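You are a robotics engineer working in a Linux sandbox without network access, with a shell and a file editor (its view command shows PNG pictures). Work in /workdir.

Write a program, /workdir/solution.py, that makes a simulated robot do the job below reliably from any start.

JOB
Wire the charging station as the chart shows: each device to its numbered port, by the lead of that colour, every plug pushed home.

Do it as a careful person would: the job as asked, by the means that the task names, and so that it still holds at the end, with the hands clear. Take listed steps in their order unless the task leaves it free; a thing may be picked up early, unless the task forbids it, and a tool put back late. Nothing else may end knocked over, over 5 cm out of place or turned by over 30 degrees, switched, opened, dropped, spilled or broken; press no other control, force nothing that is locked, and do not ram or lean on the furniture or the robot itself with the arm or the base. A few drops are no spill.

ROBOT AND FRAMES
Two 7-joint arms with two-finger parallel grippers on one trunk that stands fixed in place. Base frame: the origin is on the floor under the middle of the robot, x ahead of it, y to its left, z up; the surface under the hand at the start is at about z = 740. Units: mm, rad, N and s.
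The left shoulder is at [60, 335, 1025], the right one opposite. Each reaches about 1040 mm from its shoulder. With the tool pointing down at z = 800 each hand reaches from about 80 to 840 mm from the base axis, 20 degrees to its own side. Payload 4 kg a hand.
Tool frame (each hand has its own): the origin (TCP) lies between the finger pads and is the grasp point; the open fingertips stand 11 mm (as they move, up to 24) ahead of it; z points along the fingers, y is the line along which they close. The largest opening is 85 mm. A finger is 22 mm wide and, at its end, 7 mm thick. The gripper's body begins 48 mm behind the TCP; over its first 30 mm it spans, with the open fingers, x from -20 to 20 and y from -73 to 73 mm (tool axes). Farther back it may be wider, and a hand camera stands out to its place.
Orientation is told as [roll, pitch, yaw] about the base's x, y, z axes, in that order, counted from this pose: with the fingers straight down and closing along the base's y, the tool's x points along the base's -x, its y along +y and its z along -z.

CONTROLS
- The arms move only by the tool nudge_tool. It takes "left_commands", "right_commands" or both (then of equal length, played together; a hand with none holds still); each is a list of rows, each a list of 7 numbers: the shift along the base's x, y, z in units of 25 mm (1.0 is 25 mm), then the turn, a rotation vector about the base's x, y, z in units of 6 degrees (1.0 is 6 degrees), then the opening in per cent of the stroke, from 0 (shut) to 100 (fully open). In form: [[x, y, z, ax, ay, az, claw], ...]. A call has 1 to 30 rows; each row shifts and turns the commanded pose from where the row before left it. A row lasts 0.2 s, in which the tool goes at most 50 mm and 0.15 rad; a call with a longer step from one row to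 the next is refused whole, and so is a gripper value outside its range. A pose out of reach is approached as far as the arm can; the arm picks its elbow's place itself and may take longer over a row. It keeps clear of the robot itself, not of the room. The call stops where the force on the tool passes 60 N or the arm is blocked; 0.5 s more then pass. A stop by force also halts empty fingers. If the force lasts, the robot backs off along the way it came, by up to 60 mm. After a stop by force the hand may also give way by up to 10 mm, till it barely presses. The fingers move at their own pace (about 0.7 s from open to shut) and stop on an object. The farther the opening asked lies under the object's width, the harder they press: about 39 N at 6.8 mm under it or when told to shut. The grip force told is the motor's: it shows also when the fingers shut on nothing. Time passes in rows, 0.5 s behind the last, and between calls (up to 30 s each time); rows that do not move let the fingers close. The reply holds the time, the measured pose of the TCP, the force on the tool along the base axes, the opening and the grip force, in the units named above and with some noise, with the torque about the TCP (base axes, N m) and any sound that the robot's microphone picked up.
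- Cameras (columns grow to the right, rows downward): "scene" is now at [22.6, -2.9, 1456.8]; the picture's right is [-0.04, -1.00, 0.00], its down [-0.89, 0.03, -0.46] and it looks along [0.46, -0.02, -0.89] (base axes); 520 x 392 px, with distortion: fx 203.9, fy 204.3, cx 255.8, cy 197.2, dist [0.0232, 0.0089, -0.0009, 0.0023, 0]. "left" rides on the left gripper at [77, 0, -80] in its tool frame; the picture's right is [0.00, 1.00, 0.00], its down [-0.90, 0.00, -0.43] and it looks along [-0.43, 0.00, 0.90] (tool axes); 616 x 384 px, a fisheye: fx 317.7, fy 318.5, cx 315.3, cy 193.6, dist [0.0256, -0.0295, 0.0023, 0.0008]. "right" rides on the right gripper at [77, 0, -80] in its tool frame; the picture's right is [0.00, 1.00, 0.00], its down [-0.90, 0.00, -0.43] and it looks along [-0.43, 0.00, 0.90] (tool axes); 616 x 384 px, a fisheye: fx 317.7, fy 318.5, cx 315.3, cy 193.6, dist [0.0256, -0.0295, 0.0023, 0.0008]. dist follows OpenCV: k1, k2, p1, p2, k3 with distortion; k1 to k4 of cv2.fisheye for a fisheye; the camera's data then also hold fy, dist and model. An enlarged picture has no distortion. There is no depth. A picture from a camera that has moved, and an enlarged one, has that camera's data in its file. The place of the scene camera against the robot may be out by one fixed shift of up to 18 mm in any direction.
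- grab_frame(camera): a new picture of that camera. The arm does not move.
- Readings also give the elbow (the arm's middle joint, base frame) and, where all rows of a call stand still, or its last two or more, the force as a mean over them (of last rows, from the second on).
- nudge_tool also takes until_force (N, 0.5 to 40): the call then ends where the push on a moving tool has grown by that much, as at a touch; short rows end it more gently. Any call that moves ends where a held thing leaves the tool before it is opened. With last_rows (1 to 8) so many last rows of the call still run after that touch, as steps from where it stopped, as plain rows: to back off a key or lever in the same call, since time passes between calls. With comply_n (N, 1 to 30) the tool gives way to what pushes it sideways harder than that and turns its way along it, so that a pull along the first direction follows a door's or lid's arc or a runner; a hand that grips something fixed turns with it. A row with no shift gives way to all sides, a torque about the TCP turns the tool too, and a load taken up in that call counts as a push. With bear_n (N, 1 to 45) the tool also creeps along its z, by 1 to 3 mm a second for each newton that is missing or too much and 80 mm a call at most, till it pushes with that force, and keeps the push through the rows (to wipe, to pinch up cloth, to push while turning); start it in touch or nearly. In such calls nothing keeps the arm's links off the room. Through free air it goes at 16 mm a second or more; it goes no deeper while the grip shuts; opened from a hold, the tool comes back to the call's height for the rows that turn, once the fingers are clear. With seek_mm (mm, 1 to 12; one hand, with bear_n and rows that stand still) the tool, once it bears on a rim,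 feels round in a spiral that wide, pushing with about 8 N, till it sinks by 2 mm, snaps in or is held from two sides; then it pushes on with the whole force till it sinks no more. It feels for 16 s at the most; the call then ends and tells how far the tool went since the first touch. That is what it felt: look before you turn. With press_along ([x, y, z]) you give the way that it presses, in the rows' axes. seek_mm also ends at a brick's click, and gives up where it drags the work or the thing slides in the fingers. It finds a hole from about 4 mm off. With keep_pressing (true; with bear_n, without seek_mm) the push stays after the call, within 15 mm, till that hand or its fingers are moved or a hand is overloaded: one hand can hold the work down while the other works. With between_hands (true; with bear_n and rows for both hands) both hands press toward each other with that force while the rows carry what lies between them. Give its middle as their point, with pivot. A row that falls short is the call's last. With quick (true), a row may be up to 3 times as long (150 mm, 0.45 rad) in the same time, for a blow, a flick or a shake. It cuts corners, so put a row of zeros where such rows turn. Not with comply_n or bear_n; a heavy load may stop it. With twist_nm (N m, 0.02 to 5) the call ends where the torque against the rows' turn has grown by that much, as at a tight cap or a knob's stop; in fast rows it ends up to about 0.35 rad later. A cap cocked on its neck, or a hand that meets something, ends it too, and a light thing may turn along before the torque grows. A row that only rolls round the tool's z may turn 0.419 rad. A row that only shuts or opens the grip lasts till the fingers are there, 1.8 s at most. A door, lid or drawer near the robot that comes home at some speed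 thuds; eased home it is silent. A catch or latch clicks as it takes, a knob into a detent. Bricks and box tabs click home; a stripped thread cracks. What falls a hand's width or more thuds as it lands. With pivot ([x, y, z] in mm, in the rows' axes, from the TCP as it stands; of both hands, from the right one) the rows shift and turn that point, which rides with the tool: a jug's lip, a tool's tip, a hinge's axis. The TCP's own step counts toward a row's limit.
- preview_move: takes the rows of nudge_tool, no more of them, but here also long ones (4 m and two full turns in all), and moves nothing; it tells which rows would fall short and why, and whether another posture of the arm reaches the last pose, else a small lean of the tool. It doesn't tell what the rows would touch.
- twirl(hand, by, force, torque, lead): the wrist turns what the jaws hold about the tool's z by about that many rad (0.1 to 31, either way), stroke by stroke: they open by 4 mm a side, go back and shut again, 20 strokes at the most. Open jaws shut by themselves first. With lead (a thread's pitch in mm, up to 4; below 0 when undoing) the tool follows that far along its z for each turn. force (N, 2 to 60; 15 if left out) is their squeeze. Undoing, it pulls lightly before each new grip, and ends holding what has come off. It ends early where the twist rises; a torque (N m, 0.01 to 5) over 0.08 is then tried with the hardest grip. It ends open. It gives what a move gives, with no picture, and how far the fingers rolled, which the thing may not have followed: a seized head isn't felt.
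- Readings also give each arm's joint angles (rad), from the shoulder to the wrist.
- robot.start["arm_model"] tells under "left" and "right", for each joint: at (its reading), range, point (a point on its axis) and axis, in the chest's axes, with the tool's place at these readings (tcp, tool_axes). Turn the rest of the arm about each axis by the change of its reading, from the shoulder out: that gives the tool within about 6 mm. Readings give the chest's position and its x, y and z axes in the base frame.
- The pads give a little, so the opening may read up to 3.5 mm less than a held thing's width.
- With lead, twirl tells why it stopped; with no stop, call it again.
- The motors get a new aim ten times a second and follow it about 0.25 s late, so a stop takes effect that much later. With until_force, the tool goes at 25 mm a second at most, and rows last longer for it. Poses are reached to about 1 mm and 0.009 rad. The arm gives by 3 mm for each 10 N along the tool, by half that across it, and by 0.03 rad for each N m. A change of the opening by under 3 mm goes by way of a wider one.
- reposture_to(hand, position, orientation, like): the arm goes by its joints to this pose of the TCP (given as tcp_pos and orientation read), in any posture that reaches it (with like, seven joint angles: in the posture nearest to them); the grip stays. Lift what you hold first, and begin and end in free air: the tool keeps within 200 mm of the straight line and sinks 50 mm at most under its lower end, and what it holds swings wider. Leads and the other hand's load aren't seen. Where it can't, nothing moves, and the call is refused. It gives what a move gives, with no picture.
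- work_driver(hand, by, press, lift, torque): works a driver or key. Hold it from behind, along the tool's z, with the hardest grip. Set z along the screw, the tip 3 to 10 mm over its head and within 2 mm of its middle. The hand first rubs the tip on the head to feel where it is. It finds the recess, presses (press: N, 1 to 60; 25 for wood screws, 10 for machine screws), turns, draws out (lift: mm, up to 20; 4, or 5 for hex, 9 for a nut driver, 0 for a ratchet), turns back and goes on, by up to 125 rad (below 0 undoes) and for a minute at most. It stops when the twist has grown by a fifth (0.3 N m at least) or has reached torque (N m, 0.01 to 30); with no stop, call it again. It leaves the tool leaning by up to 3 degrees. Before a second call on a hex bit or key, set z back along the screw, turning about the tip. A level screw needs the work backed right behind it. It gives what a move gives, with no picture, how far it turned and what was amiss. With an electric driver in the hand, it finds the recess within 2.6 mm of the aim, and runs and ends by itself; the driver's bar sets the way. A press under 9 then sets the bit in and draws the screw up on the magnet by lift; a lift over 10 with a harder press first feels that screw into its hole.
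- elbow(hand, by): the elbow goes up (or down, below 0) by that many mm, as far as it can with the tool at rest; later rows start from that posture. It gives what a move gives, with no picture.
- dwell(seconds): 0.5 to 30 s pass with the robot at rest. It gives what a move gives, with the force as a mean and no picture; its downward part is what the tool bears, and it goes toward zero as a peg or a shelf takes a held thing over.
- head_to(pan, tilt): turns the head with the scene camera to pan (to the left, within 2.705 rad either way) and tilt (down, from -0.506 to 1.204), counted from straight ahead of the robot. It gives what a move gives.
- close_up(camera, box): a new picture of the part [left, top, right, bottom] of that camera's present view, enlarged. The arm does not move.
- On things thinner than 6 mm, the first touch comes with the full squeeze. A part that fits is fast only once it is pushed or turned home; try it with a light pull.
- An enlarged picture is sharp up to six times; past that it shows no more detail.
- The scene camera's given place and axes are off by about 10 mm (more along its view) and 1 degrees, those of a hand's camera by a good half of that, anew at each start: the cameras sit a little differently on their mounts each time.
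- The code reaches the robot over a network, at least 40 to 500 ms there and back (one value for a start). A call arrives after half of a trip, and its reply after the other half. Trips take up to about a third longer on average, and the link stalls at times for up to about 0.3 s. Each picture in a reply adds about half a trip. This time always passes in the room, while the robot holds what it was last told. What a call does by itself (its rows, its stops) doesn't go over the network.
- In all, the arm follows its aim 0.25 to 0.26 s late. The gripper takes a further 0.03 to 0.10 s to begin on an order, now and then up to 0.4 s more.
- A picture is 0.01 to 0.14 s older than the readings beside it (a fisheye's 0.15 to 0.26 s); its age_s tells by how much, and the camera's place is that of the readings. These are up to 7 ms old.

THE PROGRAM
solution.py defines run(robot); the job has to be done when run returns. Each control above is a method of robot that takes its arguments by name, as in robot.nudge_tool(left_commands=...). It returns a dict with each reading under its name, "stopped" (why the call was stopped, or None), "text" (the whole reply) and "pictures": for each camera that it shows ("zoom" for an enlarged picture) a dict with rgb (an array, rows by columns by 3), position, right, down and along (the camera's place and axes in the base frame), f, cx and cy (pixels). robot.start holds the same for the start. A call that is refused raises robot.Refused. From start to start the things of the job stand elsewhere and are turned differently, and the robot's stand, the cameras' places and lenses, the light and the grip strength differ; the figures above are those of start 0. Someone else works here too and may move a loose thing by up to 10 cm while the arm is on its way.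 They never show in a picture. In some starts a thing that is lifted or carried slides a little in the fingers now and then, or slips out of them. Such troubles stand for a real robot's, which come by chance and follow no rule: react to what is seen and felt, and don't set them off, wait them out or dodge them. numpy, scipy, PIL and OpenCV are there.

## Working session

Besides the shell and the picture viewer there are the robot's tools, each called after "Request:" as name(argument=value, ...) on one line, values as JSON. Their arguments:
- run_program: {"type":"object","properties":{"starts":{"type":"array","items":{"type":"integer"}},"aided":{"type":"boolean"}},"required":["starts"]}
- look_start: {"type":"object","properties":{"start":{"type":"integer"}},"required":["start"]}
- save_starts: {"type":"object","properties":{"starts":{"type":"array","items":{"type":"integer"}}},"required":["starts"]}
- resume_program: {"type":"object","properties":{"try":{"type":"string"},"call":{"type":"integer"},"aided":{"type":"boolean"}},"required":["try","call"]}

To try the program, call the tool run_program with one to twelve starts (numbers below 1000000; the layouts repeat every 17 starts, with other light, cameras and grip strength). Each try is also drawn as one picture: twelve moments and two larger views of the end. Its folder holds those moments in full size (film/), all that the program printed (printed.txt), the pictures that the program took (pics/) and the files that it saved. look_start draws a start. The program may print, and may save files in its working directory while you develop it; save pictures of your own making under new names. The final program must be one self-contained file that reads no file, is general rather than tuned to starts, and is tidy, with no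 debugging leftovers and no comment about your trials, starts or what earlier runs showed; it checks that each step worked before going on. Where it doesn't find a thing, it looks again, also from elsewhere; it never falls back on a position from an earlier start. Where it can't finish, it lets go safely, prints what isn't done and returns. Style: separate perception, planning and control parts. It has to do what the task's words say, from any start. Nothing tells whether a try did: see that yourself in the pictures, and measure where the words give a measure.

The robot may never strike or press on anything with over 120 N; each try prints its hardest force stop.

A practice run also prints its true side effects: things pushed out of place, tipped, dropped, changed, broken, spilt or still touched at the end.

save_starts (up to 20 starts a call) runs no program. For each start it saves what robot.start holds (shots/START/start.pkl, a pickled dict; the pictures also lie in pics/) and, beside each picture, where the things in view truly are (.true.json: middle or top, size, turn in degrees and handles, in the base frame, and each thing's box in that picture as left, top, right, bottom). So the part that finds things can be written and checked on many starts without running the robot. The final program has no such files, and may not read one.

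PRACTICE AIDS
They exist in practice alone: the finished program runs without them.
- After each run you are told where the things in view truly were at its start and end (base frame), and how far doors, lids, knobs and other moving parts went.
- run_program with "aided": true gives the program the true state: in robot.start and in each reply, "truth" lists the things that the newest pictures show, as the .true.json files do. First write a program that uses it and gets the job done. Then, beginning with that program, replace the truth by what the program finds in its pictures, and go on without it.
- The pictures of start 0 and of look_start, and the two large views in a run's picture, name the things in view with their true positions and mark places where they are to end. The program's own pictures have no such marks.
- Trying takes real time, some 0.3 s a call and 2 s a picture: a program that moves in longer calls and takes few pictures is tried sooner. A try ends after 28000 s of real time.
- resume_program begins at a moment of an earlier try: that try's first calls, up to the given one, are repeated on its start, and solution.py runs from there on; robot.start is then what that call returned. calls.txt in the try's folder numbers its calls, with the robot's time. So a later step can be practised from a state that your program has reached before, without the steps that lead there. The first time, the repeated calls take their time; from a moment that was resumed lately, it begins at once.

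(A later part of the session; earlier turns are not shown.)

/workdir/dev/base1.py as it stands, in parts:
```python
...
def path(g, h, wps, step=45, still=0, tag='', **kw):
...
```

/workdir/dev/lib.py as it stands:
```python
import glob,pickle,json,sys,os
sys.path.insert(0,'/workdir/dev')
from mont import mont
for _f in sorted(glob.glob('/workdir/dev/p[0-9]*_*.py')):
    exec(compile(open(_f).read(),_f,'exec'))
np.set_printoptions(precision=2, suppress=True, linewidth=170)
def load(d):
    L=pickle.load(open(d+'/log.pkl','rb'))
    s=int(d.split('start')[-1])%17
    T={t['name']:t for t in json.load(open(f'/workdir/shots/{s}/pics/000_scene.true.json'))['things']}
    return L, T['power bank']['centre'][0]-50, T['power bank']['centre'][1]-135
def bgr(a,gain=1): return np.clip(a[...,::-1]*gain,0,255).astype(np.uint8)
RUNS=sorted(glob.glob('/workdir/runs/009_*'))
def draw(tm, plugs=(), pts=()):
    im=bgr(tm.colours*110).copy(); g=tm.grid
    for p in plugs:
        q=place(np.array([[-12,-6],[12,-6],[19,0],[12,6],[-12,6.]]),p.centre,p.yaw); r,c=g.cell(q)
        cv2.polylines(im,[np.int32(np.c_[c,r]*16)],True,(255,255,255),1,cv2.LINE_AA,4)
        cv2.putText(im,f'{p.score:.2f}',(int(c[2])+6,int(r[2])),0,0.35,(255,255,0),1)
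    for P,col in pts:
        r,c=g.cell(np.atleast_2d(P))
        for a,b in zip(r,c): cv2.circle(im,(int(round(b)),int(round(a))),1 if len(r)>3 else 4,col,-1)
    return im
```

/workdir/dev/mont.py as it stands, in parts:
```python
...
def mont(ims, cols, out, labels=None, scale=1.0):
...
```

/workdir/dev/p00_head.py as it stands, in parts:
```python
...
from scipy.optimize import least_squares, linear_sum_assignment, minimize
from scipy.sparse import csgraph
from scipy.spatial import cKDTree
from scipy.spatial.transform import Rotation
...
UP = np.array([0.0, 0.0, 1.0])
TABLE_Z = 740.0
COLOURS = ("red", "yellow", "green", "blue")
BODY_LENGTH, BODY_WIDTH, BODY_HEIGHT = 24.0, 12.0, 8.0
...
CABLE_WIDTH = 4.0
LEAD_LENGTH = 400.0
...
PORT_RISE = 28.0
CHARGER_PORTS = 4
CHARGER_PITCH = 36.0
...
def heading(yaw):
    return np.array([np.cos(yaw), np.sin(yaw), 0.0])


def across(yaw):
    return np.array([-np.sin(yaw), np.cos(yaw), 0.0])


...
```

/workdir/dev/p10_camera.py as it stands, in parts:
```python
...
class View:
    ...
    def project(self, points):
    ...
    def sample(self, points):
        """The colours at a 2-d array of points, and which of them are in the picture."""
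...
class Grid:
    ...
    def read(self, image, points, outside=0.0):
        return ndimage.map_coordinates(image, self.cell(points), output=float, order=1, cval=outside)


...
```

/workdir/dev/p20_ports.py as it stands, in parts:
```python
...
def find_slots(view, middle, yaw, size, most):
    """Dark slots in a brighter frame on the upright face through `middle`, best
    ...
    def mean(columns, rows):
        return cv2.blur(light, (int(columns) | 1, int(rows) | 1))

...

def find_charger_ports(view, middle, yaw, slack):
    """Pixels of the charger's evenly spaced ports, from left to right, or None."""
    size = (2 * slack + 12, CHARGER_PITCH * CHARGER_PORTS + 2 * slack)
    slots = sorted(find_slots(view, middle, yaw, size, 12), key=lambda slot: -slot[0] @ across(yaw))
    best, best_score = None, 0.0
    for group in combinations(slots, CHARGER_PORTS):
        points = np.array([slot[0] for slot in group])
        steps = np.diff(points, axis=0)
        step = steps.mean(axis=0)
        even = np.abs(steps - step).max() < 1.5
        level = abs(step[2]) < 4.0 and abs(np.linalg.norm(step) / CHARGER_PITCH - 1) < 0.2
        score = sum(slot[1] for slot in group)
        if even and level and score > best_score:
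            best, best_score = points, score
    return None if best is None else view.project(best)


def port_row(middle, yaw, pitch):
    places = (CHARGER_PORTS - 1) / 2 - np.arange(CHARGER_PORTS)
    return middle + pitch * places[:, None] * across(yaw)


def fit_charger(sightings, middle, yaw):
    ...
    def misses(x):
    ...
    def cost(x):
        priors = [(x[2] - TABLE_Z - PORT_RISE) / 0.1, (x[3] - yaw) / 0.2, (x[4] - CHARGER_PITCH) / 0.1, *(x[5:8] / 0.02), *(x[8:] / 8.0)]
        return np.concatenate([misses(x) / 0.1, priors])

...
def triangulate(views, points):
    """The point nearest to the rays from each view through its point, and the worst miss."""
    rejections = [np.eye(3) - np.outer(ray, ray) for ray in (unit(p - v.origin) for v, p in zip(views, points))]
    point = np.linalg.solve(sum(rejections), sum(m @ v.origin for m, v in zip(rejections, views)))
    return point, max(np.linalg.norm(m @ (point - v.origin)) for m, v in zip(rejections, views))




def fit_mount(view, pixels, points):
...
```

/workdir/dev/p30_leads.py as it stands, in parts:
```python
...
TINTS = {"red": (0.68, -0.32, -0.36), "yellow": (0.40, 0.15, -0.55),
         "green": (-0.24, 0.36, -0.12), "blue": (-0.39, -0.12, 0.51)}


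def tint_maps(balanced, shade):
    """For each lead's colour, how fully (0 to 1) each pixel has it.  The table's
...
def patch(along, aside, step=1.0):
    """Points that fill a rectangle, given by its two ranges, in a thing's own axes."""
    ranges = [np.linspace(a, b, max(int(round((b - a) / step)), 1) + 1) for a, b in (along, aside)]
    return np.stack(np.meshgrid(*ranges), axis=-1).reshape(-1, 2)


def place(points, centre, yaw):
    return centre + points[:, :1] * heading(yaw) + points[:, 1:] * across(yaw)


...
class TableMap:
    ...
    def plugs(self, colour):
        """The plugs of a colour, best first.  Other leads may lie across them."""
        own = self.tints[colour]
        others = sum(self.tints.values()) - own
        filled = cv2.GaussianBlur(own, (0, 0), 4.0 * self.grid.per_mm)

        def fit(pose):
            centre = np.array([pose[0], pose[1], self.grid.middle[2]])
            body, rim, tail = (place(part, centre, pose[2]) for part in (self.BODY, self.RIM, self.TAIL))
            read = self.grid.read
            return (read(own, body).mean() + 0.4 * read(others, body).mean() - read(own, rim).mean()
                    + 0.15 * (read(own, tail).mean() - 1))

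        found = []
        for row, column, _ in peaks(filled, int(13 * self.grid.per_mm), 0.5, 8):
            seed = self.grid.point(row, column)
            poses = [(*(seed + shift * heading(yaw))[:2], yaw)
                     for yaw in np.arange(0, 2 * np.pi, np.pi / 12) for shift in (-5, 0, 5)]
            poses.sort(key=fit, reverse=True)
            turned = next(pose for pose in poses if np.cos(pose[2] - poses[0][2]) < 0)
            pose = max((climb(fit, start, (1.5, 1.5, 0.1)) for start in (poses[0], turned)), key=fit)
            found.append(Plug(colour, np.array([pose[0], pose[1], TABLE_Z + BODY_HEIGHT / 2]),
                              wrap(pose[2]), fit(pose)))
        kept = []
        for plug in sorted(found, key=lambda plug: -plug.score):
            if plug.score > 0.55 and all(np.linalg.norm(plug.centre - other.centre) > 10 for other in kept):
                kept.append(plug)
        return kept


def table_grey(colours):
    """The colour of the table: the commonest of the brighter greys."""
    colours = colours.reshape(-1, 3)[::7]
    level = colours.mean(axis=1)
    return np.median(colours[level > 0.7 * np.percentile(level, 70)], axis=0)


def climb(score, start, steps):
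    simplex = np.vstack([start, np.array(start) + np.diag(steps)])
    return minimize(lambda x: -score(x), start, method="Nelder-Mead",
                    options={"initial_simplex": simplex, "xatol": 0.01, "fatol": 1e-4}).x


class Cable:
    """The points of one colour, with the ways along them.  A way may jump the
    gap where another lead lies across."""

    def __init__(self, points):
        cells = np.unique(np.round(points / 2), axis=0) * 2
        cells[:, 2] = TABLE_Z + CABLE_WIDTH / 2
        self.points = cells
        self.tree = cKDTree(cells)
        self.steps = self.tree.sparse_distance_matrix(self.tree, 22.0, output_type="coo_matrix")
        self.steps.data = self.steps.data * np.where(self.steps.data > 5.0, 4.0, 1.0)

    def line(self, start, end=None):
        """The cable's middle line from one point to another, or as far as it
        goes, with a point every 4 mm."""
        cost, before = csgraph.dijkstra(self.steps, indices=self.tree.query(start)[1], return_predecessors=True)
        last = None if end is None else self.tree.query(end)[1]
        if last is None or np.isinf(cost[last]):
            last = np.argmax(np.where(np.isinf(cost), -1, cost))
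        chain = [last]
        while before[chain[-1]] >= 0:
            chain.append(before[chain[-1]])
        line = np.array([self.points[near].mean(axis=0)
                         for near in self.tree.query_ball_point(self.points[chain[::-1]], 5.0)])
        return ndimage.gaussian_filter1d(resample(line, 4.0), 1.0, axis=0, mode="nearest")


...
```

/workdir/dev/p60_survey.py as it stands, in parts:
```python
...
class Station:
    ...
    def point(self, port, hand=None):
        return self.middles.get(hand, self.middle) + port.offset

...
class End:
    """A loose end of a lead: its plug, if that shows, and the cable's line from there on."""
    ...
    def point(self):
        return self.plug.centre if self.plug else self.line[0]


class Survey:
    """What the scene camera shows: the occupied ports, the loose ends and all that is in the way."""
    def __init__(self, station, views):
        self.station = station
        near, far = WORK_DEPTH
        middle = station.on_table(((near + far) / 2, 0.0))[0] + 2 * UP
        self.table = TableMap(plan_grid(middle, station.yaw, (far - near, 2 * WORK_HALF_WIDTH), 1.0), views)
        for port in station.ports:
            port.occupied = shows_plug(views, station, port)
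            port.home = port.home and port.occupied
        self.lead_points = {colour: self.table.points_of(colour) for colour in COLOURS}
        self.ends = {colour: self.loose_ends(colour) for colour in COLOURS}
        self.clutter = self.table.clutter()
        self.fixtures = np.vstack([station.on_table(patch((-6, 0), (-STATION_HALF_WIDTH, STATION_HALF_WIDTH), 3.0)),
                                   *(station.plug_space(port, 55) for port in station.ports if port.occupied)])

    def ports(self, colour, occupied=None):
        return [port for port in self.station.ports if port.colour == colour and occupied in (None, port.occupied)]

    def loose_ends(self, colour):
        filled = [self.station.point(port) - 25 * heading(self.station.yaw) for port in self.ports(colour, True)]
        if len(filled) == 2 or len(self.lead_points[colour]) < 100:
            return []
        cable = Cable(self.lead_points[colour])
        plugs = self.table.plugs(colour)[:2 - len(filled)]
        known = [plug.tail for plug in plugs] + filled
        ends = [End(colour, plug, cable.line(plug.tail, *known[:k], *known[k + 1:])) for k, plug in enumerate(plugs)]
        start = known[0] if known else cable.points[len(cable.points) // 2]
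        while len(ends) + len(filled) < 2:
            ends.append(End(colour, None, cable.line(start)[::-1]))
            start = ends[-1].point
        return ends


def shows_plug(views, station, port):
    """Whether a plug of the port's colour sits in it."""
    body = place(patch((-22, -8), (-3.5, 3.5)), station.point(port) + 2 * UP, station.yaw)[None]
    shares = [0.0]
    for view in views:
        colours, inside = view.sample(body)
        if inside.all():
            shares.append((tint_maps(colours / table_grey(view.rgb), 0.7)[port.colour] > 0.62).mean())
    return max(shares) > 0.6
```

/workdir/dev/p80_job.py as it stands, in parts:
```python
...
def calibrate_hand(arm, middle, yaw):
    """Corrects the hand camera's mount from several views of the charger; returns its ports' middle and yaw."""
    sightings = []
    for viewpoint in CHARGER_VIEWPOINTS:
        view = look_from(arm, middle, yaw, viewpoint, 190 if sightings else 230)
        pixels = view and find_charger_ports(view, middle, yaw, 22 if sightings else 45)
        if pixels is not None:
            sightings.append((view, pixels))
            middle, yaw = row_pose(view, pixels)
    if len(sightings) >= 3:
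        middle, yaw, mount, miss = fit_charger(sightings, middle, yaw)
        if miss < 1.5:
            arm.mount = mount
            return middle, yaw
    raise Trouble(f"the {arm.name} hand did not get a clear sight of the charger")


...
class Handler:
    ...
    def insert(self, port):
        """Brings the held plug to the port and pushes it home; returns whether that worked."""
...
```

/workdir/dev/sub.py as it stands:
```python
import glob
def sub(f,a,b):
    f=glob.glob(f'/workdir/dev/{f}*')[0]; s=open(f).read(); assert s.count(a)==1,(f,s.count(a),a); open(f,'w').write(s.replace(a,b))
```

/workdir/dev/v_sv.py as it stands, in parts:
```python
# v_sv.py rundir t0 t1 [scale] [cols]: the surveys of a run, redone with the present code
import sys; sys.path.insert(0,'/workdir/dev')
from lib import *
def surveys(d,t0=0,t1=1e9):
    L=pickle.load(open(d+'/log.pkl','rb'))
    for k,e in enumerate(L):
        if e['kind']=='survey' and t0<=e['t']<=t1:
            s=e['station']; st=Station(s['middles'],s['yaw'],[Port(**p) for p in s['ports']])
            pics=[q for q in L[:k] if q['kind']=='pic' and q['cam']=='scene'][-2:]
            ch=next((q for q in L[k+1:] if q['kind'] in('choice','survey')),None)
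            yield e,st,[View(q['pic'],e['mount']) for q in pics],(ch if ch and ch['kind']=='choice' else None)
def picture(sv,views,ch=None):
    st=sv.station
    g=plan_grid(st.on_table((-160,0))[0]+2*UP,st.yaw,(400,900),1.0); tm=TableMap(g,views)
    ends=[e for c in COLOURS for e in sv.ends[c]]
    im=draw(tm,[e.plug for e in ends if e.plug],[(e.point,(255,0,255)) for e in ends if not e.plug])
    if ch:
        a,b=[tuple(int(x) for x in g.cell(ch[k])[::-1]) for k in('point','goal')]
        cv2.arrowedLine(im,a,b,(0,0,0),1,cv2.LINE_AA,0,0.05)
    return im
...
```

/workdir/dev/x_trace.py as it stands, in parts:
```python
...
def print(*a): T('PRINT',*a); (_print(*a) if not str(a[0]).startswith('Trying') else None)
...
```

View /workdir/tmp/a.png

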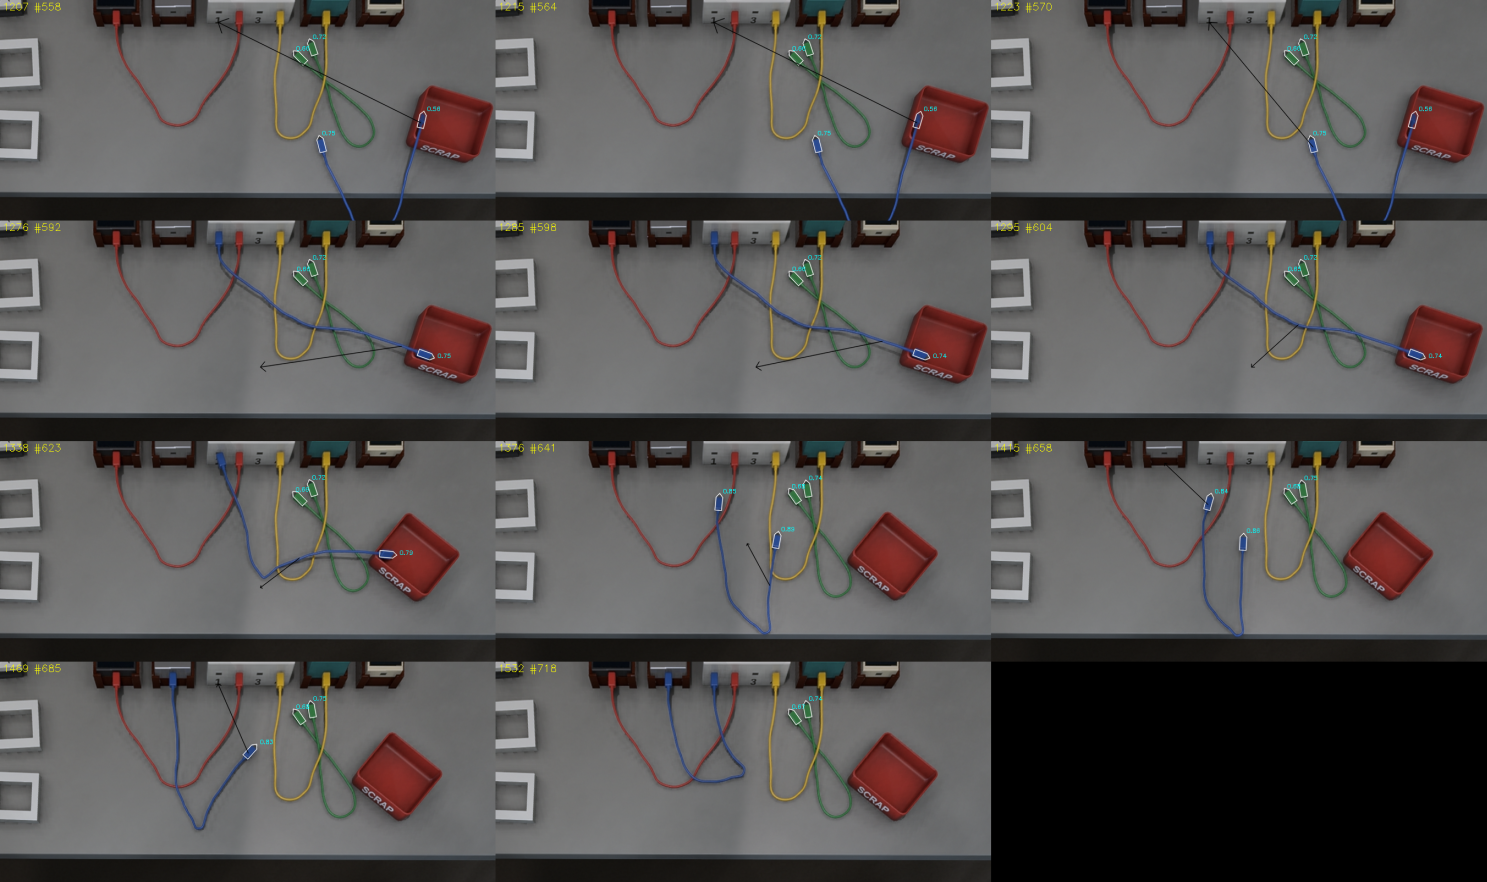

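```bash
cd /workdir/dev; cat > /workdir/tmp/ed.py <<'E'
import sys; sys.path.insert(0,'/workdir/dev')
from sub import sub
import re
def cut(part,start,end,new):
    import glob
    f=glob.glob(f'/workdir/dev/{part}*.py')[0]; s=open(f).read()
    a=s.index(start); b=s.index(end,a) if end else len(s)
    open(f,'w').write(s[:a]+new+s[b:])
# charger search
cut('p20','def find_charger_ports','def port_row','''def find_charger_ports(view, middle, yaw, slack):
    """Pixels of the charger's evenly spaced ports, from left to right, or None.
    They are sought within `slack` of `middle`, in depth and sideways."""
    size = (44, CHARGER_PITCH * CHARGER_PORTS + 2 * slack)
    best, best_score = None, 0.0
    for depth in np.arange(-slack, slack + 1, 15):
        slots = find_slots(view, middle + depth * heading(yaw), yaw, size, 10)
        for group in combinations(sorted(slots, key=lambda slot: -slot[0] @ across(yaw)), CHARGER_PORTS):
            points = np.array([point for point, _ in group])
            steps = np.diff(points, axis=0)
            step = steps.mean(axis=0)
            even = np.abs(steps - step).max() < 1.5
            level = abs(step[2]) < 4.0 and abs(np.linalg.norm(step) / CHARGER_PITCH - 1) < 0.12
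            score = sum(contrast for _, contrast in group)
            if even and level and score > best_score:
                best, best_score = points, score
    return None if best is None else view.project(best)


''')
sub('p20','''for m, v in zip(rejections, views))




def fit_mount''','''for m, v in zip(rejections, views))


def fit_mount''')
sub('p20','''        priors = [(x[2] - TABLE_Z - PORT_RISE) / 0.1, (x[3] - yaw) / 0.2, (x[4] - CHARGER_PITCH) / 0.1, *(x[5:8] / 0.02), *(x[8:] / 8.0)]
        return np.concatenate([misses(x) / 0.1, priors])''','''        priors = [(x[2] - TABLE_Z - PORT_RISE) / 0.1, (x[3] - yaw) / 0.2, (x[4] - CHARGER_PITCH) / 0.1]
        return np.concatenate([misses(x) / 0.1, priors, x[5:8] / 0.02, x[8:] / 8.0])''')
sub('p80','22 if sightings else 45','15 if sightings else 45')
# tracing
cut('p30','class Cable:',None,'')
sub('p30','''        return kept


def table_grey''','''        return kept

    def trace(self, colour, start, yaw):
        """A cable's middle line from a point on, in steps of TRACE_STEP.  It
        keeps its course where it crosses itself or runs under another lead."""
        own = cv2.GaussianBlur(self.tints[colour], (0, 0), 1.2 * self.grid.per_mm)
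        worth = own + 0.3 * (sum(self.tints.values()) - self.tints[colour])
        turns, bends = (values.reshape(-1, 1) for values in np.meshgrid(np.linspace(-0.5, 0.5, 17),
                                                                        np.linspace(-0.3, 0.3, 13)))
        weights = 0.85 ** np.arange(7)
        line = [np.array([start[0], start[1], TABLE_Z + CABLE_WIDTH / 2])]
        while len(line) * TRACE_STEP < LEAD_LENGTH + 2 * BODY_LENGTH:
            courses = yaw + turns + bends * np.arange(len(weights))
            steps = np.stack([np.cos(courses), np.sin(courses), 0 * courses], axis=-1)
            arcs = line[-1] + TRACE_STEP * np.cumsum(steps, axis=1)
            scores = self.grid.read(worth, arcs) @ weights / weights.sum() - (0.5 * turns ** 2 + bends ** 2).ravel()
            best = int(np.argmax(scores))
            if self.grid.read(own, arcs[best]).max() < 0.25:
                break
            line.append(arcs[best, 0])
            yaw = courses[best, 0]
        return np.array(line)


def table_grey''')
s=open('/workdir/dev/p30_leads.py').read().rstrip('\n')+'\n'; open('/workdir/dev/p30_leads.py','w').write(s)
sub('p30','''         "green": (-0.24, 0.36, -0.12), "blue": (-0.39, -0.12, 0.51)}
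''','''         "green": (-0.24, 0.36, -0.12), "blue": (-0.39, -0.12, 0.51)}
TRACE_STEP = 4.0
''')
sub('p00','from scipy.sparse import csgraph\n','')
cut('p60','    def loose_ends',None,'''    def loose_ends(self, colour):
        missing = len(self.ports(colour, False))
        if not missing or len(self.lead_points[colour]) < 100:
            return []
        ends = [End(colour, plug, self.table.trace(colour, plug.tail, plug.yaw + np.pi))
                for plug in self.table.plugs(colour)[:missing]]
        while len(ends) < missing:
            ends.append(End(colour, None, (ends[0].line if ends else self.cable_line(colour))[::-1]))
        return ends

    def cable_line(self, colour):
        """The line of a lead that shows no loose plug: from its port, or else from end to end."""
        points, backward = self.lead_points[colour], self.station.yaw + np.pi
        for port in self.ports(colour, True):
            leaving = self.station.point(port) + 25 * heading(backward)
            return self.table.trace(colour, min(points, key=lambda point: np.linalg.norm(point - leaving)), backward)
        lines = [self.table.trace(colour, points[len(points) // 2], yaw) for yaw in np.arange(8) * np.pi / 4]
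        best = max(range(4), key=lambda k: len(lines[k]) + len(lines[k + 4]))
        return np.vstack([lines[best][:0:-1], lines[best + 4]])


def plug_share(views, station, port):
    """How much of a plug of the port's colour shows in it, from 0 to 1."""
    body = place(patch((-22, -8), (-3.5, 3.5)), station.point(port) + 2 * UP, station.yaw)[None]
    shares = [0.0]
    for view in views:
        colours, inside = view.sample(body)
        if inside.all():
            shares.append((tint_maps(colours / table_grey(view.rgb), 0.7)[port.colour] > 0.62).mean())
    return max(shares)
''')
sub('p60','port.occupied = shows_plug(views, station, port)','port.occupied = plug_share(views, station, port) > (0.35 if port.home else 0.6)')
E
python3 /workdir/tmp/ed.py; cd /workdir; cat >> dev/sub.py <<'E'

def cut(part,start,end,new):
    import glob
    f=glob.glob(f'/workdir/dev/{part}*.py')[0]; s=open(f).read()
    a=s.index(start); b=s.index(end,a) if end else len(s)
    open(f,'w').write(s[:a]+new+s[b:])
E
python3 - <<'E'
import re
s=open('/workdir/dev/v_sv.py').read()
s=s.replace("[(e.point,(255,0,255)) for e in ends if not e.plug])","[(e.point,(255,0,255)) for e in ends if not e.plug]+([(e.line[::3],(0,0,0) if k%2 else (255,255,255)) for k,e in enumerate(ends) if len(e.line)>12] if os.environ.get('LINES') else []))")
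open('/workdir/dev/v_sv.py','w').write(s)
E
cat > tmp/t3.py <<'E'
import sys,os,time; sys.path.insert(0,'/workdir/dev'); os.environ['LINES']='1'
from v_sv import *
ims=[];lab=[]
for d,ts in (('runs/013_start14',(92,347,397,474,1338,1532)),):
  for e,st,views,ch in surveys(d):
    if int(e['t']) in ts:
        t=time.process_time(); sv=Survey(st,views); print(e['t'],time.process_time()-t,[len(x.line) for c in COLOURS for x in sv.ends[c]],[round(plug_share(views,st,p),2) for p in st.ports])
        ims.append(picture(sv,views)[:,100:])
mont(ims,2,'tmp/a.png',None,0.9)
E
python3 tmp/t3.py
```

```text
92.8 1.325151973 [112, 112, 111, 112, 110, 110, 111, 111] [0.0, 0.0, 0.0, 0.0, 0.0, 0.0, 0.0, 0.0]
347.7 1.2130861729999998 [112, 112, 22, 20, 111, 105] [np.float64(1.0), np.float64(1.0), 0.0, 0.0, 0.0, 0.0, 0.0, 0.0]
397.4 1.3302833659999997 [112, 112, 110, 110, 100] [np.float64(1.0), np.float64(1.0), 0.0, np.float64(1.0), 0.0, 0.0, 0.0, 0.0]
474.4 1.1782330349999999 [112, 112, 69, 66, 87, 87] [np.float64(1.0), np.float64(1.0), 0.0, 0.0, 0.0, 0.0, 0.0, 0.0]
1338.2 0.7935570220000008 [110, 110, 110] [np.float64(1.0), np.float64(1.0), np.float64(0.81), 0.0, np.float64(1.0), np.float64(1.0), 0.0, 0.0]
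1532.4 0.7466379500000002 [111, 110] [np.float64(1.0), np.float64(1.0), np.float64(1.0), np.float64(1.0), np.float64(1.0), np.float64(1.0), 0.0, 0.0]
```

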